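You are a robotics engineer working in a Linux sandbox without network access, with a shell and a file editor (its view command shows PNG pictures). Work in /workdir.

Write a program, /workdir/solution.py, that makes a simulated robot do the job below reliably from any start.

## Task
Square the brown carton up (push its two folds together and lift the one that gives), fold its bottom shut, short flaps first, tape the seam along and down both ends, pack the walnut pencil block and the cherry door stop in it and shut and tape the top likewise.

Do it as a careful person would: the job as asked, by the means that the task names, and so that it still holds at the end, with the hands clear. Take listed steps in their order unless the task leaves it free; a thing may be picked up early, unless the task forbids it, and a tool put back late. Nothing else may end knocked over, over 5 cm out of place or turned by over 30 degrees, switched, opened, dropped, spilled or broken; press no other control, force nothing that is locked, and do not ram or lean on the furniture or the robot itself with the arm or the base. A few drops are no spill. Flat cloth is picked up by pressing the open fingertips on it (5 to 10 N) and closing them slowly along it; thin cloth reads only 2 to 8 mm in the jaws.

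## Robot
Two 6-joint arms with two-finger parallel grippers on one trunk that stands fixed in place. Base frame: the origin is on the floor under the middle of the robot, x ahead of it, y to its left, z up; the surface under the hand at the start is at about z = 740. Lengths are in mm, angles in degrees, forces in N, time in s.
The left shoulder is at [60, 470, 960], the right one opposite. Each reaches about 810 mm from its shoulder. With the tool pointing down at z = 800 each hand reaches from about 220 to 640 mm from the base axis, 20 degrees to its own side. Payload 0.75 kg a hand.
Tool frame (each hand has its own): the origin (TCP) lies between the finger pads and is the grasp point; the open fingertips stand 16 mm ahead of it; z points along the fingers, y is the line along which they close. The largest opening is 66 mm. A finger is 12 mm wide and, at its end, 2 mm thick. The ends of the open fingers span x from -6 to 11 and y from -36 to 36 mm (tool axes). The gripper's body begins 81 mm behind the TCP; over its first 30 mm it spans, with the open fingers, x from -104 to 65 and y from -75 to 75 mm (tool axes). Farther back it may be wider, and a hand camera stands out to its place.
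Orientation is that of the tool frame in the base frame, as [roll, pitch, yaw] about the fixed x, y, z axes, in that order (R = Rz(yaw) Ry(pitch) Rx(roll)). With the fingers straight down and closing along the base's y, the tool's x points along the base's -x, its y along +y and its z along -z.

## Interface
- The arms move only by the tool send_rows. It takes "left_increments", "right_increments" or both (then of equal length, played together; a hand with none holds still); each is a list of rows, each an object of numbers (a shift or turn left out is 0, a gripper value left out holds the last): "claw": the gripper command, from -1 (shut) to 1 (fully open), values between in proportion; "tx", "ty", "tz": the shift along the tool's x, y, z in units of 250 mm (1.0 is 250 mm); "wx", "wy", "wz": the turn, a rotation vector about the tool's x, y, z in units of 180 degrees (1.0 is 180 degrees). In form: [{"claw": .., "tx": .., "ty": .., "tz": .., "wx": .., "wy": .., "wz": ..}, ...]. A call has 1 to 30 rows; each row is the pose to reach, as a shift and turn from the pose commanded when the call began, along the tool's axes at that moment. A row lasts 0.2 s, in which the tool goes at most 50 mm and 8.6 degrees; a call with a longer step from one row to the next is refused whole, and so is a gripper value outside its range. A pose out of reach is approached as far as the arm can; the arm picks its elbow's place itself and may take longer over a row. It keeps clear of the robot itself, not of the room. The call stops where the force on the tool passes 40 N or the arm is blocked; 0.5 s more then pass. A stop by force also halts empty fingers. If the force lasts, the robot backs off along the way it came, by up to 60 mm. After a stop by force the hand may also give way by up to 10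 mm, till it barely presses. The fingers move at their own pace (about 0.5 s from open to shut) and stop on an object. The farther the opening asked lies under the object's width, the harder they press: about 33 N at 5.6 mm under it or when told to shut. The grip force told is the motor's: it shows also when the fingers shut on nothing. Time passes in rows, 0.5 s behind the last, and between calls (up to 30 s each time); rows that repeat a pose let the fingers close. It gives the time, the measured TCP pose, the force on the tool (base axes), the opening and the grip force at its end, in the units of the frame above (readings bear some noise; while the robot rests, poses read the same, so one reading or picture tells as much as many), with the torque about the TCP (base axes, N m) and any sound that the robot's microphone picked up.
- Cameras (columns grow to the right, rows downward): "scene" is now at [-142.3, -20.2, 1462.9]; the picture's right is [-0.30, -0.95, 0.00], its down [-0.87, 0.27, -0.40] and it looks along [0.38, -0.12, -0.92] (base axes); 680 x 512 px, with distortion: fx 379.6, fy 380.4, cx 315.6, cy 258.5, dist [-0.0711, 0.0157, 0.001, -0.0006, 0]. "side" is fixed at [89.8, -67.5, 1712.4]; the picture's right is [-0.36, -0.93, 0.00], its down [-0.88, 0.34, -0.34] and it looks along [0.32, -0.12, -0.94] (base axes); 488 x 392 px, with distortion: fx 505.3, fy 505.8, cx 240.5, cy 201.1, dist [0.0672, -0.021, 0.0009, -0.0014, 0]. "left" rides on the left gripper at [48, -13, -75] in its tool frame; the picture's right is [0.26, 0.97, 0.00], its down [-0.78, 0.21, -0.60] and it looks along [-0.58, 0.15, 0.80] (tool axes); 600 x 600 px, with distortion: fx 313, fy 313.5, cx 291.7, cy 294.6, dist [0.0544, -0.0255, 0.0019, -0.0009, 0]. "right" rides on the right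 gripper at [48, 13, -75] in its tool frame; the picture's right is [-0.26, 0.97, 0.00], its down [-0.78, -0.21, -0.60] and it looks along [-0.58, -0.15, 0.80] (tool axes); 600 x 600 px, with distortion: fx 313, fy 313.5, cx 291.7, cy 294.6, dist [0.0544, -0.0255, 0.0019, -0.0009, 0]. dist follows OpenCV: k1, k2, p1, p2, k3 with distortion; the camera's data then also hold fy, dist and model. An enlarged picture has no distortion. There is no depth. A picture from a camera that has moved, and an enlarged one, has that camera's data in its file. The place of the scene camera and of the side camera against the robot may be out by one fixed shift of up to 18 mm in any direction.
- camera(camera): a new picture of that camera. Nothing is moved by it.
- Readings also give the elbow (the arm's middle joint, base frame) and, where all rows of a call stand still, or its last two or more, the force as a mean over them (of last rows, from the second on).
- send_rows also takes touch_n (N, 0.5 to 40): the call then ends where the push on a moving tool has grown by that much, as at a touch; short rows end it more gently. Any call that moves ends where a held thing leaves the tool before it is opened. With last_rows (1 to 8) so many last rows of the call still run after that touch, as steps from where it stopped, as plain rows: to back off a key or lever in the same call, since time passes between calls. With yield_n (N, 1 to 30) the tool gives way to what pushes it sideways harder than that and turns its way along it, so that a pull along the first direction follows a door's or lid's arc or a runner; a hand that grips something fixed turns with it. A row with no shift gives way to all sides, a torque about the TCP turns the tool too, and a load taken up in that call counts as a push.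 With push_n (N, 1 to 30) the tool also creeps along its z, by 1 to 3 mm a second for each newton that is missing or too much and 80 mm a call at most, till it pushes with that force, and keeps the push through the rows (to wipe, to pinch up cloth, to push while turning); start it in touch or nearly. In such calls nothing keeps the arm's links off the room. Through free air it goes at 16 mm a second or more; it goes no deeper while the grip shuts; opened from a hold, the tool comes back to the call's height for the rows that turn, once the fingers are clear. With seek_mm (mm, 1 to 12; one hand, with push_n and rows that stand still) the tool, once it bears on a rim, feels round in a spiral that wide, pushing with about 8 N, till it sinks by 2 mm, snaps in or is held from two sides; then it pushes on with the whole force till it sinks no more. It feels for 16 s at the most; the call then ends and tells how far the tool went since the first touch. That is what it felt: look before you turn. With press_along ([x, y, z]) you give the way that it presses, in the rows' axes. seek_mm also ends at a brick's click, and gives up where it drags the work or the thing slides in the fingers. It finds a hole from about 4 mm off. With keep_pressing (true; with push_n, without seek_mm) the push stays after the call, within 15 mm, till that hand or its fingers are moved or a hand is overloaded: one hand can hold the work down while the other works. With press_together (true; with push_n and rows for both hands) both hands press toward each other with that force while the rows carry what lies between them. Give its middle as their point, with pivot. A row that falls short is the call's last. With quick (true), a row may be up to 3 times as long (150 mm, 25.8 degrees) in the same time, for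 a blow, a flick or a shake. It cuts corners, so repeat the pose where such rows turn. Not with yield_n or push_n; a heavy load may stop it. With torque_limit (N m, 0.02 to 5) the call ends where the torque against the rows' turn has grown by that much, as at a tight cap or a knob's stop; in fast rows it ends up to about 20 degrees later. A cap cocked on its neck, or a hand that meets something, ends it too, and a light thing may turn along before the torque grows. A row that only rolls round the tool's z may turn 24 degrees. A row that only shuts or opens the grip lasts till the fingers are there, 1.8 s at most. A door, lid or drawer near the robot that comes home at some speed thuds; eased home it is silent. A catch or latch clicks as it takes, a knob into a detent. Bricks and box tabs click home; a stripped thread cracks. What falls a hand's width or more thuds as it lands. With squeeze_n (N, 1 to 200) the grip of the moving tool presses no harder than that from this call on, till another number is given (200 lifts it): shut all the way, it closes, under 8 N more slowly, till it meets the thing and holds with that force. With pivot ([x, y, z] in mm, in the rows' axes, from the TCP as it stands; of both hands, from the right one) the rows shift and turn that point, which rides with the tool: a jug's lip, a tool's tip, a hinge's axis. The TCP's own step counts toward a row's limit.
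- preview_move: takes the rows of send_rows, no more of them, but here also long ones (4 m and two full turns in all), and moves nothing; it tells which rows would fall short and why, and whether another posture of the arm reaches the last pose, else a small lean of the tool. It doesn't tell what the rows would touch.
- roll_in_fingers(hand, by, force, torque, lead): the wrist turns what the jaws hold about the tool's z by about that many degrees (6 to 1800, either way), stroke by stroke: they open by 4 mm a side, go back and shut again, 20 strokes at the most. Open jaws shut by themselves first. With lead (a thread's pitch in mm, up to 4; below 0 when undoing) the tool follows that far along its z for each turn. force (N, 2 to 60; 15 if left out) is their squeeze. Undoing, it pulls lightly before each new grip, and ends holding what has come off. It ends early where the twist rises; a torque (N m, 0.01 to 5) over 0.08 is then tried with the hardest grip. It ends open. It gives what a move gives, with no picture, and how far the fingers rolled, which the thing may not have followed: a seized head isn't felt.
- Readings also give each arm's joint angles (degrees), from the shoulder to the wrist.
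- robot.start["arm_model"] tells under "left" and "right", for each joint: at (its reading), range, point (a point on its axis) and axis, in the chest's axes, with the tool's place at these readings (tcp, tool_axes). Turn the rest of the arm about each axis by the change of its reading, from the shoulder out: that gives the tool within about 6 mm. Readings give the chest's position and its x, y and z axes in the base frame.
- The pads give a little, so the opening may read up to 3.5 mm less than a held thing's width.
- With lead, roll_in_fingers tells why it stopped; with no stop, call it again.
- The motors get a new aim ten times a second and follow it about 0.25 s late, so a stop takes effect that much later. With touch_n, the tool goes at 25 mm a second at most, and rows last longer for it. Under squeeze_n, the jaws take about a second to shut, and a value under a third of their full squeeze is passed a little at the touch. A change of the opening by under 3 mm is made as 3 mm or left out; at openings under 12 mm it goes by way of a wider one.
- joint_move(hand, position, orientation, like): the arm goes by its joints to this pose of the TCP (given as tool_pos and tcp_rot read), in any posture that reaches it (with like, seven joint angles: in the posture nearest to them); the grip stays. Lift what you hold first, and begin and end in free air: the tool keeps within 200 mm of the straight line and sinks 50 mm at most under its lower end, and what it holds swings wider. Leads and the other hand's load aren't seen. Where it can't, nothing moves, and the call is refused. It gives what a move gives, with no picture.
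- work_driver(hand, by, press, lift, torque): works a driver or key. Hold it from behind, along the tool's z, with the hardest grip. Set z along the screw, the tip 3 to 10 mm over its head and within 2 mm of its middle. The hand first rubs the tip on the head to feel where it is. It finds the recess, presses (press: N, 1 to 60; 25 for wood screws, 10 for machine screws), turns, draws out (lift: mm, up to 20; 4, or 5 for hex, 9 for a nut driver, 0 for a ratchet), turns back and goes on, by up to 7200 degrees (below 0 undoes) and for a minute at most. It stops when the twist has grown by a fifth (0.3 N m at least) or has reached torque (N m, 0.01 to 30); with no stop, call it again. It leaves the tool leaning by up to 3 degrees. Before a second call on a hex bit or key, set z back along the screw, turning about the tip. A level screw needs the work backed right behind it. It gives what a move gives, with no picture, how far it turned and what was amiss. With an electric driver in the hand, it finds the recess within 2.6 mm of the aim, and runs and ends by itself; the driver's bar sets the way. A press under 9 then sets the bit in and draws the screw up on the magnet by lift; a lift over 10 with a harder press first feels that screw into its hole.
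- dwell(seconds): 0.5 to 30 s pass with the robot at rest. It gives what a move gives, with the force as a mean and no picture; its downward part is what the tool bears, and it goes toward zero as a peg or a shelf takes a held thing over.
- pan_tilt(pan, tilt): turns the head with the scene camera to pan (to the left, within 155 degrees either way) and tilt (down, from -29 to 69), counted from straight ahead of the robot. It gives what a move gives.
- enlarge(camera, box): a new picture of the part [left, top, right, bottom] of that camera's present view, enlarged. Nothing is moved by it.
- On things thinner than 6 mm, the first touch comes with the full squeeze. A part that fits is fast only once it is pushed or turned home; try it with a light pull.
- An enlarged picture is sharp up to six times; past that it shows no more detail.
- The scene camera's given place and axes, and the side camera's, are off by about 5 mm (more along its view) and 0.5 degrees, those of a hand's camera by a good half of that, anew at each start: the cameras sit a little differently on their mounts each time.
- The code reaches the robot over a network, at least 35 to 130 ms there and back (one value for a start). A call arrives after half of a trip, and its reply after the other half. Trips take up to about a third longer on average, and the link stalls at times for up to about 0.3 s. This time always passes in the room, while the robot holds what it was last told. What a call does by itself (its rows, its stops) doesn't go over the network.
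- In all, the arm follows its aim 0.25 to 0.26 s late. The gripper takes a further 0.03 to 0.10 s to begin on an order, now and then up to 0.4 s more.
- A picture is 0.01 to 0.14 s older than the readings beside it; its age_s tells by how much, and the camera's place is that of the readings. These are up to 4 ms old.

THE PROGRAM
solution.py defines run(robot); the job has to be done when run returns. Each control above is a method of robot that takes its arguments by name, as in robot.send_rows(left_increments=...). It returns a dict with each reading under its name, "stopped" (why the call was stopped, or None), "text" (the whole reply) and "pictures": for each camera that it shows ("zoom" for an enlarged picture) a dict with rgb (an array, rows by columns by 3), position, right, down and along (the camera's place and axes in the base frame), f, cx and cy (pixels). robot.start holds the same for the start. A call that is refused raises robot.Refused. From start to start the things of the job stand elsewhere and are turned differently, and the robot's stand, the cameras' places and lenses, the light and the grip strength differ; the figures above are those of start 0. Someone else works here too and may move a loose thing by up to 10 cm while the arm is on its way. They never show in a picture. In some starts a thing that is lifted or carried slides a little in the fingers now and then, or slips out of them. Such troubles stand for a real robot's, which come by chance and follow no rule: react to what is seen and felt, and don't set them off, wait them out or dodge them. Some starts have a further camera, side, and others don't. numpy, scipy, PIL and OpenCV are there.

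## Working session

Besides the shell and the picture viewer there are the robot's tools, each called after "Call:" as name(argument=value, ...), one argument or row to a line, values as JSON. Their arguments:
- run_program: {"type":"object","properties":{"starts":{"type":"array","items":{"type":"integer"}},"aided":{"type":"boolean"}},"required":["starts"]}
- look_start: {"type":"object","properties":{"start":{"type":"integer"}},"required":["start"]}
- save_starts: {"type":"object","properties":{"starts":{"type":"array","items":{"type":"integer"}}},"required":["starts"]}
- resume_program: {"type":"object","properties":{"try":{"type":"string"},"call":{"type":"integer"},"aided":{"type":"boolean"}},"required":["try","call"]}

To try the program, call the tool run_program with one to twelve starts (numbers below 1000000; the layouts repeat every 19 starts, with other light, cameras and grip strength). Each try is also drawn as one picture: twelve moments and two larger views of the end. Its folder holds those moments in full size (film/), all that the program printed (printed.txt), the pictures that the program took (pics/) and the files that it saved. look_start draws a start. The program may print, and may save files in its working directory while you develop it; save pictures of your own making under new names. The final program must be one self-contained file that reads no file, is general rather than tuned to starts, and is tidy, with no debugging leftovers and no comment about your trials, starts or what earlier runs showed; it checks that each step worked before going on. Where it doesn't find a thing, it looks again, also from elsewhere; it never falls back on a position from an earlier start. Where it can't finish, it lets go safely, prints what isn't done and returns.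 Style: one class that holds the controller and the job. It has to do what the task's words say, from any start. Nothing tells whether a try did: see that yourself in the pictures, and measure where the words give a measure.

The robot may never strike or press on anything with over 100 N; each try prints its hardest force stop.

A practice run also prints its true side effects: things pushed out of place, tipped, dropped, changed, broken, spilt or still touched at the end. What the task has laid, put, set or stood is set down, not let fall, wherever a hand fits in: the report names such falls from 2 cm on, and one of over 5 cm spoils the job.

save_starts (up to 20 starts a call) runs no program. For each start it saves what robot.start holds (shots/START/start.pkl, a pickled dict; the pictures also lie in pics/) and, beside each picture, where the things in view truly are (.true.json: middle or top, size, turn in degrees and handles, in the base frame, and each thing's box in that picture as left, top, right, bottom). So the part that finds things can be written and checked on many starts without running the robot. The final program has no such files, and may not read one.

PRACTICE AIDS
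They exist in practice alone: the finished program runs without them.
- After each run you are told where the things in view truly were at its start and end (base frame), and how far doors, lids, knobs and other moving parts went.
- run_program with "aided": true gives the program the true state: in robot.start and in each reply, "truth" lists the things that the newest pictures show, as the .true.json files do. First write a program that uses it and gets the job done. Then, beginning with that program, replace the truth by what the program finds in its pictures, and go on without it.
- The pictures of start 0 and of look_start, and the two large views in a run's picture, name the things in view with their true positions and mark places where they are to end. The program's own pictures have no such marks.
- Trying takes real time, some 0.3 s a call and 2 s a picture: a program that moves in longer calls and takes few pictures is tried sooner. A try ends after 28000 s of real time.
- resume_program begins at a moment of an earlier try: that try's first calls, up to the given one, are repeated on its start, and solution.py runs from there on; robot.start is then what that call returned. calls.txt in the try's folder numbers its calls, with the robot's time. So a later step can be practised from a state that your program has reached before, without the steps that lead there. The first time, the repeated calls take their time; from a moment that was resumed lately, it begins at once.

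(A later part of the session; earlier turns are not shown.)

Call:
run_program(
  starts=[152,153,154,155,156,157,158,159,160,161,162,163],
  aided=true,
)

```text
start 152: the program ran to its end; ended at 2249 s after 1005 calls; force stops 0; side effects: none; picture: runs/114_start152/film.png
truly, at the start (base frame, mm): brown carton middle [345.0, -280.0, 742.0], turned -90.0 degrees; walnut pencil block middle [436.0, 89.0, 759.0], turned 95.0 degrees; brown carton inside top [300.0, -280.0, 818.0], turned -90.0 degrees; cherry door stop middle [293.0, 77.0, 757.0], turned -125.0 degrees; brown carton back top flap middle [434.0, -430.0, 751.0], turned to 0.0 degrees (shut 90.0, open 0.0); brown carton back wall middle [345.0, -430.0, 751.0], turned to 178.0 degrees (shut 90.0, open 0.0); brown carton front top flap middle [434.0, -280.0, 742.0], turned to 0.0 degrees (shut 90.0, open 0.0); brown carton back bottom flap middle [256.0, -430.0, 751.0], turned to 0.0 degrees (shut 90.0, open 0.0); brown carton left top flap middle [430.0, -250.0, 748.0], turned to 0.0 degrees (shut 90.0, open 0.0); brown carton left wall middle [345.0, -250.0, 748.0], turned to 2.0 degrees (shut 90.0, open 0.0); carton leaflet middle [645.0, -280.0, 873.0], turned -90.0 degrees; brown carton front bottom flap middle [256.0, -280.0, 742.0], turned to 0.0 degrees (shut 90.0, open 0.0); brown carton left bottom flap middle [260.0, -250.0, 748.0], turned to 0.0 degrees (shut 90.0, open 0.0); red tape gun middle [365.0, -630.0, 769.0], turned 0.0 degrees; blue buffing cloth middle [551.0, 255.0, 758.0], its own corners [[442.0, 226.0, 741.0], [550.0, 252.0, 741.0], [671.0, 322.0, 741.0], [574.0, 191.0, 741.0]], 26% lying open
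truly, at the end (base frame, mm): brown carton middle [451.0, -149.0, 792.0], turned -93.0 degrees; walnut pencil block middle [362.0, -128.0, 765.0], turned -8.0 degrees; brown carton inside top [374.0, -144.0, 748.0], turned -93.0 degrees; cherry door stop middle [365.0, -170.0, 763.0], turned -4.0 degrees; red tape gun middle [366.0, -622.0, 769.0], turned 4.0 degrees; blue buffing cloth middle [551.0, 255.0, 758.0], its own corners [[442.0, 226.0, 741.0], [550.0, 252.0, 741.0], [671.0, 322.0, 741.0], [574.0, 191.0, 741.0]], 26% lying open; brown carton right wall middle [368.0, -253.0, 792.0], turned to 88.4 degrees (shut 90.0, open 0.0); brown carton right top flap middle [369.0, -214.0, 839.0], turned to 90.0 degrees (shut 90.0, open 0.0); brown carton left wall middle [380.0, -39.0, 792.0], turned to 88.4 degrees (shut 90.0, open 0.0)
truly, parts that move: brown carton back top flap turns from 90 (shut) to 0 (open) degrees: 0 at the start, -13.3 to 90.3 on the way, 90.3 at the end; brown carton back wall turns from 90 (shut) to 0 (open) degrees: 178 at the start, 45 to 178 on the way, 91.6 at the end; brown carton front top flap turns from 90 (shut) to 0 (open) degrees: 0 at the start, -0.2 to 90.3 on the way, 90.3 at the end; brown carton back bottom flap turns from 90 (shut) to 0 (open) degrees: 0 at the start, -13.5 to 90.3 on the way, 90 at the end; brown carton left top flap turns from 90 (shut) to 0 (open) degrees: 0 at the start, 0 to 136.4 on the way, 90 at the end; brown carton left wall turns from 90 (shut) to 0 (open) degrees: 2 at the start, 2 to 135 on the way, 88.4 at the end; brown carton front bottom flap turns from 90 (shut) to 0 (open) degrees: 0 at the start, -1.5 to 90.3 on the way, 90 at the end; brown carton left bottom flap turns from 90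 (shut) to 0 (open) degrees: 0 at the start, -0.2 to 136.7 on the way, 89.7 at the end
977 heard: snap, rip
    978 heard: rip
    979 heard: snap
  985 see carton 0.62 at [376,-147,793] yaw -93 bends [88,90,90,91,90,90,90,90,90] true [88,?,90,?,90,90,90,90,90] err [3,-2,2] [1,-1,1]
  986 tape scene True [39,51,40,52,0,1,-1,0]
  988 held 0.59 at [367,-409,966] yaw 84 err [0,0,1] -1 tilt 88/89 in tool [-7,8,102] [5,-93,-4] pivot 87 across -4 dip 71 roller [370,-411,816]
  997 see tape gun 0.70 at [366,-624,768] yaw 4 err [0,-2,-1] 0 tilt 0/0
  998 see carton 0.61 at [376,-147,793] yaw -93 bends [88,90,90,91,90,90,90,90,90] true [88,?,?,?,?,?,?,?,90] err [3,-2,1] [1,-1,1]
  1000 tape right True [55,59,54,57,-2,1,-1,1]
== 18_0 check_seam call 1001 t 2248 cpu 204
  1002 see carton 0.62 at [376,-147,793] yaw -93 bends [88,90,90,91,90,90,90,90,90] true [88,90,90,90,90,90,90,90,90] err [3,-2,1] [1,-1,1]
  1003 tape scene True [53,55,53,56,-1,0,-1,0]
  1004 see carton 0.63 at [376,-148,793] yaw -93 bends [88,90,90,91,90,90,90,90,90] true [88,?,?,?,?,?,?,?,90] err [3,-2,2] [1,-1,1]
  1005 tape scene True [39,51,39,52,0,1,-1,1]



.............................................................................................................................................................................................................................................................................................................................................................................................................................................................................................................................................................................................................................................................................................................................................................................................................................................................................................................................................................................................................................................................................................................................................................................................................................................................................................................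.......................................
!! 532 12_0 the door stop is no longer where it was pack:1999 hand_over:1893 pick:1633 [88,90,90,90,90,1,0,?,0]
== end at (99, 0) call 1005 t 2248

start 153: the program ran to its end; ended at 842 s after 372 calls; force stops 0; side effects: none; picture: runs/114_start153/film.png
truly, at the start (base frame, mm): brown carton middle [377.0, -370.0, 742.0], turned -54.0 degrees; walnut pencil block middle [551.0, 74.0, 759.0], turned 132.0 degrees; brown carton inside top [341.0, -397.0, 819.0], turned -54.0 degrees; cherry door stop middle [350.0, 52.0, 757.0], turned 126.0 degrees; brown carton back bottom flap middle [393.0, -544.0, 751.0], turned to 0.2 degrees (shut 90.0, open 0.0); brown carton front bottom flap middle [305.0, -422.0, 742.0], turned to 0.0 degrees (shut 90.0, open 0.0); brown carton left bottom flap middle [291.0, -396.0, 749.0], turned to 0.0 degrees (shut 90.0, open 0.0); brown carton back wall middle [465.0, -492.0, 751.0], turned to 178.0 degrees (shut 90.0, open 0.0); brown carton left wall middle [360.0, -346.0, 749.0], turned to 2.0 degrees (shut 90.0, open 0.0); brown carton back top flap middle [537.0, -440.0, 751.0], turned to 0.0 degrees (shut 90.0, open 0.0); red tape gun middle [491.0, -648.0, 769.0], turned -12.0 degrees; brown carton front top flap middle [449.0, -318.0, 742.0], turned to 0.0 degrees (shut 90.0, open 0.0); brown carton left top flap middle [428.0, -296.0, 749.0], turned to 0.0 degrees (shut 90.0, open 0.0); blue buffing cloth middle [651.0, 255.0, 758.0], its own corners [[542.0, 226.0, 741.0], [650.0, 252.0, 741.0], [771.0, 322.0, 741.0], [674.0, 191.0, 741.0]], 26% lying open
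truly, at the end (base frame, mm): brown carton middle [376.0, -241.0, 742.0], turned -76.0 degrees; walnut pencil block middle [551.0, 74.0, 759.0], turned 132.0 degrees; brown carton inside top [332.0, -252.0, 818.0], turned -76.0 degrees; cherry door stop middle [350.0, 52.0, 757.0], turned 126.0 degrees; brown carton right bottom flap middle [331.0, -417.0, 794.0], turned to -0.1 degrees (shut 90.0, open 0.0); brown carton back bottom flap middle [315.0, -366.0, 850.0], turned to 0.6 degrees (shut 90.0, open 0.0); red tape gun middle [490.0, -643.0, 769.0], turned -16.0 degrees; brown carton right wall middle [414.0, -397.0, 795.0], turned to 44.2 degrees (shut 90.0, open 0.0); brown carton back wall middle [401.0, -345.0, 850.0], turned to 135.8 degrees (shut 90.0, open 0.0); brown carton right top flap middle [496.0, -376.0, 794.0], turned to -0.2 degrees (shut 90.0, open 0.0); brown carton back top flap middle [487.0, -324.0, 850.0], turned to 0.3 degrees (shut 90.0, open 0.0); blue buffing cloth middle [651.0, 255.0, 758.0], its own corners [[542.0, 226.0, 741.0], [650.0, 252.0, 741.0], [771.0, 322.0, 741.0], [674.0, 191.0, 741.0]], 26% lying open; brown carton front bottom flap middle [289.0, -262.0, 742.0], turned to 0.0 degrees (shut 90.0, open 0.0); brown carton left bottom flap middle [281.0, -210.0, 797.0], turned to 0.0 degrees (shut 90.0, open 0.0)
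truly, parts that move: brown carton back bottom flap turns from 90 (shut) to 0 (open) degrees: 0.2 at the start, 0.2 to 0.6 on the way, 0.6 at the end; brown carton front bottom flap turns from 90 (shut) to 0 (open) degrees: 0 at the start, 0 to 0.2 on the way, 0 at the end; brown carton left bottom flap turns from 90 (shut) to 0 (open) degrees: 0 at the start, 0 to 0 on the way, 0 at the end; brown carton back wall turns from 90 (shut) to 0 (open) degrees: 178 at the start, 83.3 to 178 on the way, 135.8 at the end; brown carton left wall turns from 90 (shut) to 0 (open) degrees: 2 at the start, 2 to 96.7 on the way, 44.2 at the end; brown carton back top flap turns from 90 (shut) to 0 (open) degrees: 0 at the start, 0 to 0.3 on the way, 0.3 at the end; brown carton front top flap turns from 90 (shut) to 0 (open) degrees: 0 at the start, 0 to 1.1 on the way, 0.6 at the end; brown carton left top flap turns from 90 (shut) to 0 (open) degrees: 0 at the start, 0 to 0 on the way, 0 at the end
l 337 t 768 cpu 87
  338 see carton 0.90 at [392,-285,795] yaw -76 bends [44,0,1,0,0,1,-1,0,0] true [?,0,1,?,0,?,0,?,?] err [3,2,-2] [3,4,-1]
  348 see carton 0.89 at [392,-285,795] yaw -76 bends [44,0,1,0,0,1,-1,0,0] true [44,0,1,0,0,1,0,0,?] err [3,3,-1] [3,4,-1]
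  361 see carton 0.82 at [375,-226,817] yaw -74 bends [95,0,1,0,0,1,0,0,0] true [95,0,1,0,0,1,0,0,0] err [0,4,-1] [2,3,-2]
!! 363 4_1 a move is out of reach square:1322 lean_over:1306 unbrace:1264 [95,0,1,0,0,1,0,0,0]
STOP 365 stopped in row 1 (right hand): the held thing left the tool; the commanded pose is now the measured one



....................................................................................................................................................................................................................................................................................................................................................................................................................................................................................................................................................................................................................................................................................................................................................................................................................................................................................................................................................................................................................................................................................................................................................................................................................................................................................................................................................
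!! 185 4_1 a move is out of reach square:1322 lean_over:1306 unbrace:1267 [97,0,0,0,0,1,0,0,0]
!! 222 4_1 a move is out of reach square:1322 lean_over:1306 unbrace:1264 [95,0,0,0,0,1,0,0,0]
!! 258 4_1 a move is out of reach square:1322 lean_over:1306 unbrace:1264 [95,0,0,0,0,1,0,0,0]
!! 296 4_1 a move is out of reach square:1322 lean_over:1306 unbrace:1267 [95,0,1,0,0,1,0,0,0]
!! 328 4_1 a move is out of reach square:1322 lean_over:1301 move:2177 [62,0,1,0,0,1,0,0,?]
!! 363 4_1 a move is out of reach square:1322 lean_over:1306 unbrace:1264 [95,0,1,0,0,1,0,0,0]
== end at (4, 0) call 372 t 842

start 154: the program ran to its end; ended at 2165 s after 970 calls; force stops 0; side effects: none; picture: runs/114_start154/film.png
truly, at the start (base frame, mm): brown carton middle [369.0, -103.0, 742.0], turned -67.0 degrees; walnut pencil block middle [475.0, 256.0, 759.0], turned 136.0 degrees; brown carton inside top [328.0, -121.0, 818.0], turned -67.0 degrees; cherry door stop middle [298.0, 239.0, 757.0], turned 174.0 degrees; brown carton left bottom flap middle [279.0, -109.0, 748.0], turned to 0.0 degrees (shut 90.0, open 0.0); brown carton left wall middle [357.0, -75.0, 748.0], turned to 2.0 degrees (shut 90.0, open 0.0); brown carton front bottom flap middle [287.0, -138.0, 742.0], turned to 0.0 degrees (shut 90.0, open 0.0); brown carton left top flap middle [435.0, -41.0, 748.0], turned to 0.0 degrees (shut 90.0, open 0.0); brown carton front top flap middle [450.0, -67.0, 742.0], turned to 0.0 degrees (shut 90.0, open 0.0); brown carton back bottom flap middle [347.0, -276.0, 751.0], turned to 0.0 degrees (shut 90.0, open 0.0); brown carton back wall middle [428.0, -240.0, 751.0], turned to 178.0 degrees (shut 90.0, open 0.0); brown carton back top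 flap middle [510.0, -205.0, 751.0], turned to 0.0 degrees (shut 90.0, open 0.0); blue buffing cloth middle [601.0, 455.0, 758.0], its own corners [[492.0, 426.0, 741.0], [600.0, 452.0, 741.0], [721.0, 522.0, 741.0], [624.0, 391.0, 741.0]], 26% lying open
truly, at the end (base frame, mm): brown carton middle [488.0, -145.0, 792.0], turned -93.0 degrees; walnut pencil block middle [405.0, -121.0, 765.0], turned 175.0 degrees; brown carton inside top [411.0, -141.0, 748.0], turned -93.0 degrees; cherry door stop middle [403.0, -166.0, 763.0], turned -4.0 degrees; red tape gun middle [394.0, -400.0, 769.0], turned -20.0 degrees; blue buffing cloth middle [601.0, 455.0, 758.0], its own corners [[492.0, 426.0, 741.0], [600.0, 452.0, 741.0], [721.0, 522.0, 741.0], [624.0, 391.0, 741.0]], 26% lying open; brown carton right wall middle [405.0, -249.0, 792.0], turned to 89.0 degrees (shut 90.0, open 0.0); brown carton right top flap middle [407.0, -210.0, 839.0], turned to 90.0 degrees (shut 90.0, open 0.0); brown carton left wall middle [418.0, -35.0, 792.0], turned to 89.0 degrees (shut 90.0, open 0.0)
truly, parts that move: brown carton left bottom flap turns from 90 (shut) to 0 (open) degrees: 0 at the start, -0.1 to 137.1 on the way, 89.7 at the end; brown carton left wall turns from 90 (shut) to 0 (open) degrees: 2 at the start, 2 to 134.6 on the way, 89 at the end; brown carton front bottom flap turns from 90 (shut) to 0 (open) degrees: 0 at the start, -4.4 to 90.3 on the way, 90 at the end; brown carton left top flap turns from 90 (shut) to 0 (open) degrees: 0 at the start, -0.2 to 134.5 on the way, 90 at the end; brown carton front top flap turns from 90 (shut) to 0 (open) degrees: 0 at the start, -0.6 to 90.3 on the way, 90.3 at the end; brown carton back bottom flap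 turns from 90 (shut) to 0 (open) degrees: 0 at the start, -14.4 to 90.3 on the way, 90 at the end; brown carton back wall turns from 90 (shut) to 0 (open) degrees: 178 at the start, 45.4 to 178 on the way, 91 at the end; brown carton back top flap turns from 90 (shut) to 0 (open) degrees: 0 at the start, -13.7 to 90.3 on the way, 90.3 at the end
e True [32,50,33,49,-1,1,-2,1]
== 17_0 return_gun call 951 t 2124 cpu 199
  953 held 0.71 at [404,-406,966] yaw 85 err [3,-5,-5] 1 tilt 88/88 in tool [-2,15,105] [1,-91,0] pivot 89 across -3 dip 66 roller [407,-396,816]
  962 see tape gun 0.71 at [395,-403,768] yaw -20 err [1,-3,-1] 0 tilt 0/0
== 17_1 mend_tail call 962 t 2152 cpu 203
  963 see carton 0.64 at [413,-147,792] yaw -94 bends [88,90,90,90,90,90,90,90,90] true [89,?,?,?,?,?,?,?,90] err [2,-5,0] [0,-4,0]
  965 tape right True [64,65,63,67,-1,0,-2,0]
== 18_0 check_seam call 966 t 2164 cpu 204
  967 see carton 0.63 at [413,-147,792] yaw -94 bends [88,90,90,90,90,90,90,90,90] true [89,90,90,90,90,90,90,90,90] err [2,-6,0] [0,-4,0]
  968 tape scene True [51,62,53,61,-1,2,-1,1]
  969 see carton 0.63 at [413,-147,792] yaw -94 bends [89,90,90,90,90,90,90,90,90] true [89,?,?,?,?,?,?,?,90] err [2,-6,0] [0,-4,0]
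  970 tape scene True [32,50,31,52,-1,1,-1,1]



....................................................................................................................................................................................................................................................................................................................................................................................................................................................................................................................................................................................................................................................................................................................................................................................................................................................................................................................................................................................................................................................................................................................................................................................................................................................................................................................................................
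!! 503 10_0 the tape gun has slipped out of the hand return_gun:1746 put_away:2032 put_gun_back:1737 [89,90,90,90,90,1,1,0,?]
!! 777 14_3 the tape gun has slipped out of the hand take_gun:1719 move:2177 move:780 [89,90,90,90,90,87,88,90,90]
== end at (99, 0) call 970 t 2164

start 155: the program ran to its end; ended at 2115 s after 929 calls; force stops 0; side effects: none; picture: runs/114_start155/film.png
truly, at the start (base frame, mm): brown carton middle [434.0, -149.0, 742.0], turned -112.0 degrees; walnut pencil block middle [444.0, 143.0, 759.0], turned -122.0 degrees; brown carton inside top [393.0, -133.0, 818.0], turned -112.0 degrees; cherry door stop middle [318.0, 141.0, 757.0], turned -94.0 degrees; brown carton left bottom flap middle [366.0, -90.0, 748.0], turned to 0.0 degrees (shut 90.0, open 0.0); brown carton front bottom flap middle [352.0, -117.0, 742.0], turned to 0.0 degrees (shut 90.0, open 0.0); brown carton back bottom flap middle [296.0, -256.0, 751.0], turned to 0.0 degrees (shut 90.0, open 0.0); brown carton left wall middle [445.0, -121.0, 748.0], turned to 2.0 degrees (shut 90.0, open 0.0); brown carton back wall middle [379.0, -289.0, 751.0], turned to 178.0 degrees (shut 90.0, open 0.0); brown carton right bottom flap middle [289.0, -285.0, 744.0], turned to -0.0 degrees (shut 90.0, open 0.0); brown carton left top flap middle [524.0, -153.0, 748.0], turned to 0.0 degrees (shut 90.0, open 0.0); brown carton front top flap middle [517.0, -182.0, 742.0], turned to 0.0 degrees (shut 90.0, open 0.0); brown carton back top flap middle [461.0, -321.0, 751.0], turned to 0.0 degrees (shut 90.0, open 0.0)
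truly, at the end (base frame, mm): brown carton middle [425.0, -145.0, 792.0], turned -92.0 degrees; walnut pencil block middle [337.0, -124.0, 765.0], turned -6.0 degrees; brown carton inside top [349.0, -142.0, 748.0], turned -92.0 degrees; cherry door stop middle [343.0, -169.0, 763.0], turned -3.0 degrees; red tape gun middle [441.0, -576.0, 769.0], turned 23.0 degrees; blue buffing cloth middle [601.0, 355.0, 758.0], its own corners [[492.0, 326.0, 741.0], [600.0, 352.0, 741.0], [721.0, 422.0, 741.0], [624.0, 291.0, 741.0]], 26% lying open; brown carton right wall middle [344.0, -250.0, 792.0], turned to 89.0 degrees (shut 90.0, open 0.0); brown carton right top flap middle [345.0, -212.0, 839.0], turned to 90.0 degrees (shut 90.0, open 0.0); brown carton left wall middle [353.0, -37.0, 792.0], turned to 89.0 degrees (shut 90.0, open 0.0)
truly, parts that move: brown carton left bottom flap turns from 90 (shut) to 0 (open) degrees: 0 at the start, 0 to 137.6 on the way, 89.7 at the end; brown carton front bottom flap turns from 90 (shut) to 0 (open) degrees: 0 at the start, -2 to 90.3 on the way, 90 at the end; brown carton back bottom flap turns from 90 (shut) to 0 (open) degrees: 0 at the start, -14.5 to 90.3 on the way, 90 at the end; brown carton left wall turns from 90 (shut) to 0 (open) degrees: 2 at the start, 2 to 135 on the way, 89 at the end; brown carton back wall turns from 90 (shut) to 0 (open) degrees: 178 at the start, 45 to 178 on the way, 91 at the end; brown carton right bottom flap turns from 90 (shut) to 0 (open) degrees: -0 at the start, -0 to 137.1 on the way, 89.7 at the end; brown carton left top flap turns from 90 (shut) to 0 (open) degrees: 0 at the start, 0 to 136.2 on the way, 90 at the end; brown carton front top flap turns from 90 (shut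) to 0 (open) degrees: 0 at the start, -2.9 to 90.3 on the way, 90.3 at the end
] pivot 88 across -3 dip 6 roller [359,-268,841]
    899 heard: rip
    903 heard: snap
  909 see carton 0.65 at [353,-145,793] yaw -92 bends [89,90,90,91,90,90,90,90,90] true [89,90,90,?,90,90,90,90,90] err [5,-2,0] [4,-2,1]
  910 tape scene True [38,53,40,52,-1,1,-2,0]
== 17_0 return_gun call 910 t 2072 cpu 177
  912 held 0.69 at [353,-405,968] yaw 86 err [2,0,-1] 0 tilt 89/89 in tool [-5,13,100] [3,-92,-1] pivot 88 across -4 dip 68 roller [355,-399,819]
  921 see tape gun 0.71 at [446,-578,768] yaw 22 err [5,-2,-1] 0 tilt 0/0
== 17_1 mend_tail call 921 t 2101 cpu 180
  922 see carton 0.64 at [353,-145,792] yaw -92 bends [89,90,90,91,90,90,90,90,90] true [89,?,?,?,?,?,?,?,90] err [5,-2,0] [4,-2,1]
  924 tape right True [56,59,56,60,-2,0,-1,1]
== 18_0 check_seam call 925 t 2114 cpu 181
  926 see carton 0.64 at [353,-145,792] yaw -92 bends [89,90,90,91,90,90,90,90,90] true [89,90,90,90,90,90,90,90,90] err [5,-2,0] [4,-2,1]
  927 tape scene True [54,60,53,61,-1,1,-1,1]
  928 see carton 0.65 at [353,-145,793] yaw -92 bends [89,90,90,91,90,90,90,90,90] true [89,?,?,?,?,?,?,?,90] err [5,-2,0] [4,-2,1]
  929 tape scene True [40,52,41,53,-1,1,-1,1]



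....................................................................................................................................................................................................................................................................................................................................................................................................................................................................................................................................................................................................................................................................................................................................................................................................................................................................................................................................................................................................................................................................................................................................................................................................................................................................................................................................................

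== end at (99, 0) call 929 t 2114

start 156: the program ran to its end; ended at 922 s after 431 calls; force stops 0; side effects: none; picture: runs/114_start156/film.png
truly, at the start (base frame, mm): brown carton middle [391.0, -243.0, 742.0], turned -88.0 degrees; walnut pencil block middle [467.0, 45.0, 759.0], turned -92.0 degrees; brown carton inside top [346.0, -245.0, 818.0], turned -88.0 degrees; cherry door stop middle [304.0, 158.0, 757.0], turned -165.0 degrees; brown carton front bottom flap middle [302.0, -247.0, 742.0], turned to 0.0 degrees (shut 90.0, open 0.0); brown carton back wall middle [396.0, -393.0, 751.0], turned to 178.0 degrees (shut 90.0, open 0.0); brown carton back bottom flap middle [308.0, -396.0, 751.0], turned to 0.0 degrees (shut 90.0, open 0.0); brown carton left wall middle [390.0, -213.0, 748.0], turned to 2.0 degrees (shut 90.0, open 0.0); brown carton left bottom flap middle [305.0, -216.0, 748.0], turned to 0.0 degrees (shut 90.0, open 0.0); brown carton right bottom flap middle [313.0, -426.0, 744.0], turned to -0.0 degrees (shut 90.0, open 0.0); brown carton right wall middle [397.0, -423.0, 744.0], turned to 2.0 degrees (shut 90.0, open 0.0); brown carton front top flap middle [480.0, -240.0, 742.0], turned to 0.0 degrees (shut 90.0, open 0.0); brown carton left top flap middle [475.0, -210.0, 748.0], turned to 0.0 degrees (shut 90.0, open 0.0); brown carton back top flap middle [485.0, -390.0, 751.0], turned to 0.0 degrees (shut 90.0, open 0.0); red tape gun middle [415.0, -580.0, 769.0], turned 0.0 degrees; carton leaflet middle [695.0, -230.0, 873.0], turned -90.0 degrees
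truly, at the end (base frame, mm): brown carton middle [381.0, -206.0, 742.0], turned -89.0 degrees; walnut pencil block middle [467.0, 45.0, 759.0], turned -92.0 degrees; brown carton inside top [336.0, -207.0, 818.0], turned -89.0 degrees; cherry door stop middle [304.0, 158.0, 757.0], turned -165.0 degrees; red tape gun middle [415.0, -580.0, 769.0], turned 0.0 degrees; brown carton right bottom flap middle [299.0, -387.0, 744.0], turned to 0.0 degrees (shut 90.0, open 0.0); brown carton right wall middle [384.0, -386.0, 744.0], turned to 2.0 degrees (shut 90.0, open 0.0); brown carton back bottom flap middle [294.0, -357.0, 751.0], turned to 0.0 degrees (shut 90.0, open 0.0); brown carton back wall middle [383.0, -356.0, 751.0], turned to 178.0 degrees (shut 90.0, open 0.0); brown carton back top flap middle [472.0, -355.0, 751.0], turned to 0.0 degrees (shut 90.0, open 0.0); blue buffing cloth middle [601.0, 305.0, 758.0], its own corners [[492.0, 276.0, 741.0], [600.0, 302.0, 741.0], [721.0, 372.0, 741.0], [624.0, 241.0, 741.0]], 26% lying open
truly, parts that move: brown carton front bottom flap turns from 90 (shut) to 0 (open) degrees: 0 at the start, 0 to 0 on the way, 0 at the end; brown carton back wall turns from 90 (shut) to 0 (open) degrees: 178 at the start, 178 to 178 on the way, 178 at the end; brown carton back bottom flap turns from 90 (shut) to 0 (open) degrees: 0 at the start, 0 to 0 on the way, 0 at the end; brown carton left wall turns from 90 (shut) to 0 (open) degrees: 2 at the start, 2 to 2 on the way, 2 at the end; brown carton left bottom flap turns from 90 (shut) to 0 (open) degrees: 0 at the start, 0 to 0 on the way, 0 at the end; brown carton right bottom flap turns from 90 (shut) to 0 (open) degrees: -0 at the start, -0 to -0 on the way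, 0 at the end; brown carton right wall turns from 90 (shut) to 0 (open) degrees: 2 at the start, 2 to 2 on the way, 2 at the end; brown carton front top flap turns from 90 (shut) to 0 (open) degrees: 0 at the start, 0 to 0 on the way, 0 at the end
t [676,-237,872] yaw -91
  424 see carton 0.77 at [383,-286,747] yaw -89 bends [3,1,0,-1,0,0,1,1,0] true [?,?,0,?,0,?,0,?,?] err [1,-4,1] [0,-5,1]
  425 see tape gun 0.65 at [414,-585,768] yaw 0 err [-1,-5,-1] 0 tilt 0/0
  426 see pencil block 0.94 at [469,39,759] yaw 88 err [2,-6,0] 0 tilt 0/0
  427 see door stop 0.89 at [307,153,757] yaw -165 err [3,-5,0] 0 tilt 0/0
  428 see carton 0.77 at [383,-286,747] yaw -89 bends [3,1,0,0,0,0,1,1,0] true [?,?,0,?,0,?,0,?,?] err [1,-5,1] [0,-5,1]
!! 429 4_0 the folds are out of reach pop_open:1217 [?,?,0,?,0,?,0,?,?]



....................................................................................................................................................................................................................................................................................................................................................................................................................................................................................................................................................................................................................................................................................................................................................................................................................................................................................................................................................................................................................................................................................................................................................................................................................................................................................................................................................
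!! 138 2_0 the carton does not slide into place bring_near:1207 [2,0,0,0,0,0,0,0,?]
!! 237 2_0 the carton does not slide into place bring_near:1207 [2,0,0,0,0,0,0,0,?]
!! 379 4_0 the folds are out of reach pop_open:1217 [?,?,0,?,0,?,0,?,?]
!! 389 4_0 the folds are out of reach pop_open:1217 [?,?,0,?,0,?,0,?,?]
!! 399 4_0 the folds are out of reach pop_open:1217 [?,?,0,?,0,?,0,?,?]
!! 409 4_0 the folds are out of reach pop_open:1217 [?,?,0,?,0,?,0,?,?]
!! 419 4_0 the folds are out of reach pop_open:1217 [?,?,0,?,0,?,0,?,?]
!! 429 4_0 the folds are out of reach pop_open:1217 [?,?,0,?,0,?,0,?,?]
== end at (4, 0) call 431 t 922

start 157: the program ran to its end; ended at 2042 s after 926 calls; force stops 0; side effects: none; picture: runs/114_start157/film.png
truly, at the start (base frame, mm): walnut pencil block middle [469.0, 221.0, 759.0], turned -94.0 degrees; brown carton inside top [306.0, -48.0, 818.0], turned -66.0 degrees; cherry door stop middle [339.0, 231.0, 757.0], turned 16.0 degrees; brown carton back wall middle [408.0, -166.0, 751.0], turned to 178.0 degrees (shut 90.0, open 0.0); brown carton back bottom flap middle [327.0, -203.0, 751.0], turned to 0.0 degrees (shut 90.0, open 0.0); brown carton front bottom flap middle [266.0, -66.0, 742.0], turned to 0.0 degrees (shut 90.0, open 0.0); brown carton left wall middle [335.0, -2.0, 748.0], turned to 2.0 degrees (shut 90.0, open 0.0); brown carton left bottom flap middle [257.0, -37.0, 748.0], turned to 0.0 degrees (shut 90.0, open 0.0); brown carton back top flap middle [489.0, -130.0, 751.0], turned to 0.0 degrees (shut 90.0, open 0.0); brown carton left top flap middle [412.0, 33.0, 748.0], turned to 0.0 degrees (shut 90.0, open 0.0); brown carton front top flap middle [428.0, 7.0, 742.0], turned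 to 0.0 degrees (shut 90.0, open 0.0); blue buffing cloth middle [601.0, 405.0, 758.0], its own corners [[492.0, 376.0, 741.0], [600.0, 402.0, 741.0], [721.0, 472.0, 741.0], [624.0, 341.0, 741.0]], 26% lying open; carton leaflet middle [702.0, -95.0, 873.0], turned -93.0 degrees
truly, at the end (base frame, mm): brown carton middle [454.0, -148.0, 792.0], turned -96.0 degrees; walnut pencil block middle [369.0, -123.0, 765.0], turned -7.0 degrees; brown carton inside top [377.0, -140.0, 748.0], turned -96.0 degrees; cherry door stop middle [365.0, -169.0, 764.0], turned -8.0 degrees; red tape gun middle [432.0, -499.0, 769.0], turned 12.0 degrees; blue buffing cloth middle [601.0, 405.0, 758.0], its own corners [[492.0, 376.0, 741.0], [600.0, 402.0, 741.0], [721.0, 472.0, 741.0], [624.0, 341.0, 741.0]], 26% lying open; brown carton right wall middle [365.0, -248.0, 792.0], turned to 88.4 degrees (shut 90.0, open 0.0); brown carton right top flap middle [369.0, -210.0, 839.0], turned to 90.0 degrees (shut 90.0, open 0.0); brown carton left wall middle [389.0, -36.0, 792.0], turned to 88.4 degrees (shut 90.0, open 0.0)
truly, parts that move: brown carton back wall turns from 90 (shut) to 0 (open) degrees: 178 at the start, 45.2 to 178 on the way, 91.6 at the end; brown carton back bottom flap turns from 90 (shut) to 0 (open) degrees: 0 at the start, -13.5 to 90.4 on the way, 90 at the end; brown carton front bottom flap turns from 90 (shut) to 0 (open) degrees: 0 at the start, -1.6 to 90.3 on the way, 90 at the end; brown carton left wall turns from 90 (shut) to 0 (open) degrees: 2 at the start, 2 to 134.8 on the way, 88.4 at the end; brown carton left bottom flap turns from 90 (shut) to 0 (open) degrees: 0 at the start, 0 to 137.4 on the way, 89.7 at the end; brown carton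 back top flap turns from 90 (shut) to 0 (open) degrees: 0 at the start, -13.6 to 90.3 on the way, 90.3 at the end; brown carton left top flap turns from 90 (shut) to 0 (open) degrees: 0 at the start, 0 to 133 on the way, 90 at the end; brown carton front top flap turns from 90 (shut) to 0 (open) degrees: 0 at the start, -0.1 to 90.3 on the way, 90.3 at the end
-144,792] yaw -96 bends [88,90,90,90,90,90,90,90,90] true [88,90,90,?,90,90,90,90,90] err [-2,-2,0] [-1,-2,0]
  906 tape scene True [31,46,33,49,0,2,-2,0]
== 17_0 return_gun call 906 t 2001 cpu 184
  908 held 0.67 at [358,-394,965] yaw 84 err [3,-2,-4] 3 tilt 89/88 in tool [-2,7,106] [6,-91,-4] pivot 89 across -3 dip 71 roller [360,-398,815]
  918 see tape gun 0.67 at [432,-501,768] yaw 12 err [0,-2,-1] 0 tilt 0/0
== 17_1 mend_tail call 918 t 2029 cpu 187
  919 see carton 0.60 at [375,-144,792] yaw -96 bends [88,90,90,90,90,90,90,90,90] true [88,?,?,?,?,?,?,?,90] err [-2,-2,0] [-1,-2,0]
  921 tape right True [62,65,63,65,-3,1,-2,1]
== 18_0 check_seam call 922 t 2041 cpu 188
  923 see carton 0.60 at [375,-144,792] yaw -96 bends [88,90,90,90,90,90,90,90,90] true [88,90,90,90,90,90,90,90,90] err [-2,-2,0] [-1,-2,0]
  924 tape scene True [50,57,50,57,-1,1,-1,1]
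  925 see carton 0.60 at [375,-144,792] yaw -96 bends [88,90,90,90,90,90,90,90,90] true [88,?,?,?,?,?,?,?,90] err [-2,-2,0] [-1,-2,0]
  926 tape scene True [32,46,31,48,-1,1,-1,1]



....................................................................................................................................................................................................................................................................................................................................................................................................................................................................................................................................................................................................................................................................................................................................................................................................................................................................................................................................................................................................................................................................................................................................................................................................................................................................................................................................................
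!! 553 12_0 the door stop is no longer where it was pack:1999 hand_over:1893 pick:1633 [88,90,90,90,90,1,0,0,0]
== end at (99, 0) call 926 t 2041

start 158: the program ran to its end; ended at 661 s after 257 calls; force stops 0; side effects: none; picture: runs/114_start158/film.png
truly, at the start (base frame, mm): brown carton middle [383.0, -276.0, 742.0], turned -82.0 degrees; walnut pencil block middle [554.0, -10.0, 759.0], turned -149.0 degrees; brown carton inside top [339.0, -282.0, 818.0], turned -82.0 degrees; cherry door stop middle [387.0, 123.0, 757.0], turned 87.0 degrees; brown carton back wall middle [403.0, -424.0, 751.0], turned to 178.0 degrees (shut 90.0, open 0.0); brown carton back bottom flap middle [315.0, -436.0, 751.0], turned to 0.0 degrees (shut 90.0, open 0.0); brown carton front bottom flap middle [295.0, -288.0, 742.0], turned to 0.0 degrees (shut 90.0, open 0.0); brown carton left wall middle [380.0, -246.0, 748.0], turned to 2.0 degrees (shut 90.0, open 0.0); brown carton right wall middle [407.0, -455.0, 744.0], turned to 2.0 degrees (shut 90.0, open 0.0); brown carton left bottom flap middle [295.0, -257.0, 748.0], turned to 0.0 degrees (shut 90.0, open 0.0); brown carton right bottom flap middle [323.0, -466.0, 744.0], turned to -0.0 degrees (shut 90.0, open 0.0); brown carton back top flap middle [491.0, -413.0, 751.0], turned to 0.0 degrees (shut 90.0, open 0.0); brown carton front top flap middle [472.0, -264.0, 742.0], turned to 0.0 degrees (shut 90.0, open 0.0); brown carton left top flap middle [464.0, -235.0, 748.0], turned to 0.0 degrees (shut 90.0, open 0.0); red tape gun middle [436.0, -621.0, 769.0], turned 5.0 degrees; blue buffing cloth middle [651.0, 255.0, 758.0], its own corners [[542.0, 226.0, 741.0], [650.0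, 252.0, 741.0], [771.0, 322.0, 741.0], [674.0, 191.0, 741.0]], 26% lying open
truly, at the end (base frame, mm): brown carton middle [357.0, -255.0, 742.0], turned -85.0 degrees; walnut pencil block middle [554.0, -10.0, 759.0], turned -149.0 degrees; brown carton inside top [312.0, -258.0, 818.0], turned -85.0 degrees; cherry door stop middle [387.0, 123.0, 757.0], turned 87.0 degrees; red tape gun middle [436.0, -621.0, 769.0], turned 5.0 degrees; brown carton right bottom flap middle [281.0, -369.0, 818.0], turned to -0.0 degrees (shut 90.0, open 0.0); brown carton right wall middle [366.0, -362.0, 819.0], turned to 89.1 degrees (shut 90.0, open 0.0); brown carton right top flap middle [450.0, -355.0, 818.0], turned to -0.0 degrees (shut 90.0, open 0.0); brown carton back bottom flap middle [269.0, -264.0, 895.0], turned to 0.1 degrees (shut 90.0, open 0.0); brown carton back wall middle [357.0, -257.0, 895.0], turned to 90.9 degrees (shut 90.0, open 0.0); brown carton back top flap middle [446.0, -249.0, 895.0], turned to 0.1 degrees (shut 90.0, open 0.0); blue buffing cloth middle [651.0, 255.0, 758.0], its own corners [[542.0, 226.0, 741.0], [650.0, 252.0, 741.0], [771.0, 322.0, 741.0], [674.0, 191.0, 741.0]], 26% lying open; brown carton front bottom flap middle [268.0, -262.0, 742.0], turned to 0.0 degrees (shut 90.0, open 0.0)
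truly, parts that move: brown carton back wall turns from 90 (shut) to 0 (open) degrees: 178 at the start, 45 to 178 on the way, 90.9 at the end; brown carton back bottom flap turns from 90 (shut) to 0 (open) degrees: 0 at the start, 0 to 0.1 on the way, 0.1 at the end; brown carton front bottom flap turns from 90 (shut) to 0 (open) degrees: 0 at the start, 0 to 0 on the way, 0 at the end; brown carton left wall turns from 90 (shut) to 0 (open) degrees: 2 at the start, 2 to 135 on the way, 89.1 at the end; brown carton right wall turns from 90 (shut) to 0 (open) degrees: 2 at the start, 2 to 135 on the way, 89.1 at the end; brown carton left bottom flap turns from 90 (shut) to 0 (open) degrees: 0 at the start, 0 to 0 on the way, 0 at the end; brown carton right bottom flap turns from 90 (shut) to 0 (open) degrees: -0 at the start, -0 to -0 on the way, -0 at the end; brown carton back top flap turns from 90 (shut) to 0 (open) degrees: 0 at the start, 0 to 0.1 on the way, 0.1 at the end
el:915 [?,0,0,?,0,?,0,?,0]
== 5_0 stand_up call 249 t 615 cpu 124
  250 see carton 0.87 at [358,-258,819] yaw -86 bends [89,0,1,0,-1,1,-1,-1,0] true [?,0,0,?,0,?,0,?,0] err [0,-2,1] [-1,-2,1]
!! 251 5_0 the right hand finds no free way stand_up:1352 travel:915 [?,0,0,?,0,?,0,?,0]
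== 5_0 stand_up call 253 t 638 cpu 145
  254 see carton 0.88 at [358,-258,819] yaw -86 bends [89,0,1,0,-1,1,-1,-1,0] true [?,0,0,?,0,?,0,?,0] err [1,-2,1] [-1,-2,1]
!! 255 5_0 the right hand finds no free way stand_up:1352 travel:915 [?,0,0,?,0,?,0,?,0]



....................................................................................................................................................................................................................................................................................................................................................................................................................................................................................................................................................................................................................................................................................................................................................................................................................................................................................................................................................................................................................................................................................................................................................................................................................................................................................................................................................
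!! 184 4_1 a move is out of reach square:1322 lean_over:1306 unbrace:1264 [94,0,0,0,0,1,0,0,0]
!! 235 5_0 the right hand finds no free way stand_up:1352 travel:915 [?,0,0,?,0,?,0,?,0]
!! 239 5_0 the right hand finds no free way stand_up:1352 travel:915 [?,0,0,?,0,?,0,?,0]
!! 243 5_0 the right hand finds no free way stand_up:1352 travel:915 [?,0,0,?,0,?,0,?,0]
!! 247 5_0 the right hand finds no free way stand_up:1352 travel:915 [?,0,0,?,0,?,0,?,0]
!! 251 5_0 the right hand finds no free way stand_up:1352 travel:915 [?,0,0,?,0,?,0,?,0]
!! 255 5_0 the right hand finds no free way stand_up:1352 travel:915 [?,0,0,?,0,?,0,?,0]
== end at (5, 0) call 257 t 661

start 159: the program ran to its end; ended at 2216 s after 969 calls; force stops 0; side effects: none; picture: runs/114_start159/film.png
truly, at the start (base frame, mm): brown carton middle [461.0, -126.0, 742.0], turned -114.0 degrees; walnut pencil block middle [488.0, 200.0, 759.0], turned 41.0 degrees; brown carton inside top [420.0, -108.0, 818.0], turned -114.0 degrees; cherry door stop middle [315.0, 141.0, 757.0], turned -133.0 degrees; brown carton back bottom flap middle [320.0, -227.0, 751.0], turned to 0.0 degrees (shut 90.0, open 0.0); brown carton front bottom flap middle [380.0, -90.0, 742.0], turned to 0.0 degrees (shut 90.0, open 0.0); brown carton left bottom flap middle [395.0, -64.0, 748.0], turned to 0.0 degrees (shut 90.0, open 0.0); brown carton right bottom flap middle [311.0, -257.0, 744.0], turned to -0.0 degrees (shut 90.0, open 0.0); brown carton back wall middle [401.0, -263.0, 751.0], turned to 178.0 degrees (shut 90.0, open 0.0); brown carton left wall middle [473.0, -98.0, 748.0], turned to 2.0 degrees (shut 90.0, open 0.0); brown carton back top flap middle [483.0, -298.0, 751.0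], turned to 0.0 degrees (shut 90.0, open 0.0); brown carton left top flap middle [551.0, -132.0, 748.0], turned to 0.0 degrees (shut 90.0, open 0.0); brown carton front top flap middle [543.0, -161.0, 742.0], turned to 0.0 degrees (shut 90.0, open 0.0); carton leaflet middle [704.0, -151.0, 873.0], turned -101.0 degrees
truly, at the end (base frame, mm): brown carton middle [485.0, -152.0, 792.0], turned -94.0 degrees; walnut pencil block middle [404.0, -126.0, 765.0], turned -7.0 degrees; brown carton inside top [409.0, -146.0, 748.0], turned -94.0 degrees; cherry door stop middle [401.0, -169.0, 763.0], turned -4.0 degrees; red tape gun middle [428.0, -492.0, 769.0], turned 14.0 degrees; blue buffing cloth middle [601.0, 405.0, 758.0], its own corners [[492.0, 376.0, 741.0], [600.0, 402.0, 741.0], [721.0, 472.0, 741.0], [624.0, 341.0, 741.0]], 26% lying open; brown carton right wall middle [401.0, -254.0, 792.0], turned to 89.0 degrees (shut 90.0, open 0.0); brown carton right top flap middle [403.0, -216.0, 839.0], turned to 90.0 degrees (shut 90.0, open 0.0); brown carton left wall middle [416.0, -41.0, 792.0], turned to 89.0 degrees (shut 90.0, open 0.0)
truly, parts that move: brown carton back bottom flap turns from 90 (shut) to 0 (open) degrees: 0 at the start, -14 to 90.3 on the way, 90 at the end; brown carton front bottom flap turns from 90 (shut) to 0 (open) degrees: 0 at the start, -2.4 to 90.3 on the way, 90 at the end; brown carton left bottom flap turns from 90 (shut) to 0 (open) degrees: 0 at the start, 0 to 136.8 on the way, 89.7 at the end; brown carton right bottom flap turns from 90 (shut) to 0 (open) degrees: -0 at the start, -0 to 136.8 on the way, 89.7 at the end; brown carton back wall turns from 90 (shut) to 0 (open) degrees: 178 at the start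, 45 to 178 on the way, 91 at the end; brown carton left wall turns from 90 (shut) to 0 (open) degrees: 2 at the start, 2 to 135 on the way, 89 at the end; brown carton back top flap turns from 90 (shut) to 0 (open) degrees: 0 at the start, -14.1 to 90.3 on the way, 90.3 at the end; brown carton left top flap turns from 90 (shut) to 0 (open) degrees: 0 at the start, 0 to 134.9 on the way, 90 at the end
-270,842]
    938 heard: rip
    939 heard: rip
    941 heard: rip, snap, rip
    943 heard: snap
  949 see carton 0.60 at [410,-147,793] yaw -94 bends [89,90,90,91,90,90,90,90,90] true [89,90,90,?,90,90,90,90,90] err [1,0,1] [2,1,1]
  950 tape scene True [34,51,36,50,-1,1,-1,0]
== 17_0 return_gun call 950 t 2175 cpu 189
  952 held 0.70 at [398,-404,965] yaw 85 err [3,1,-3] 1 tilt 89/89 in tool [-4,7,102] [5,-90,-3] pivot 89 across -5 dip 71 roller [399,-406,816]
  961 see tape gun 0.65 at [430,-493,768] yaw 13 err [2,-1,-1] 0 tilt 0/0
== 17_1 mend_tail call 961 t 2202 cpu 192
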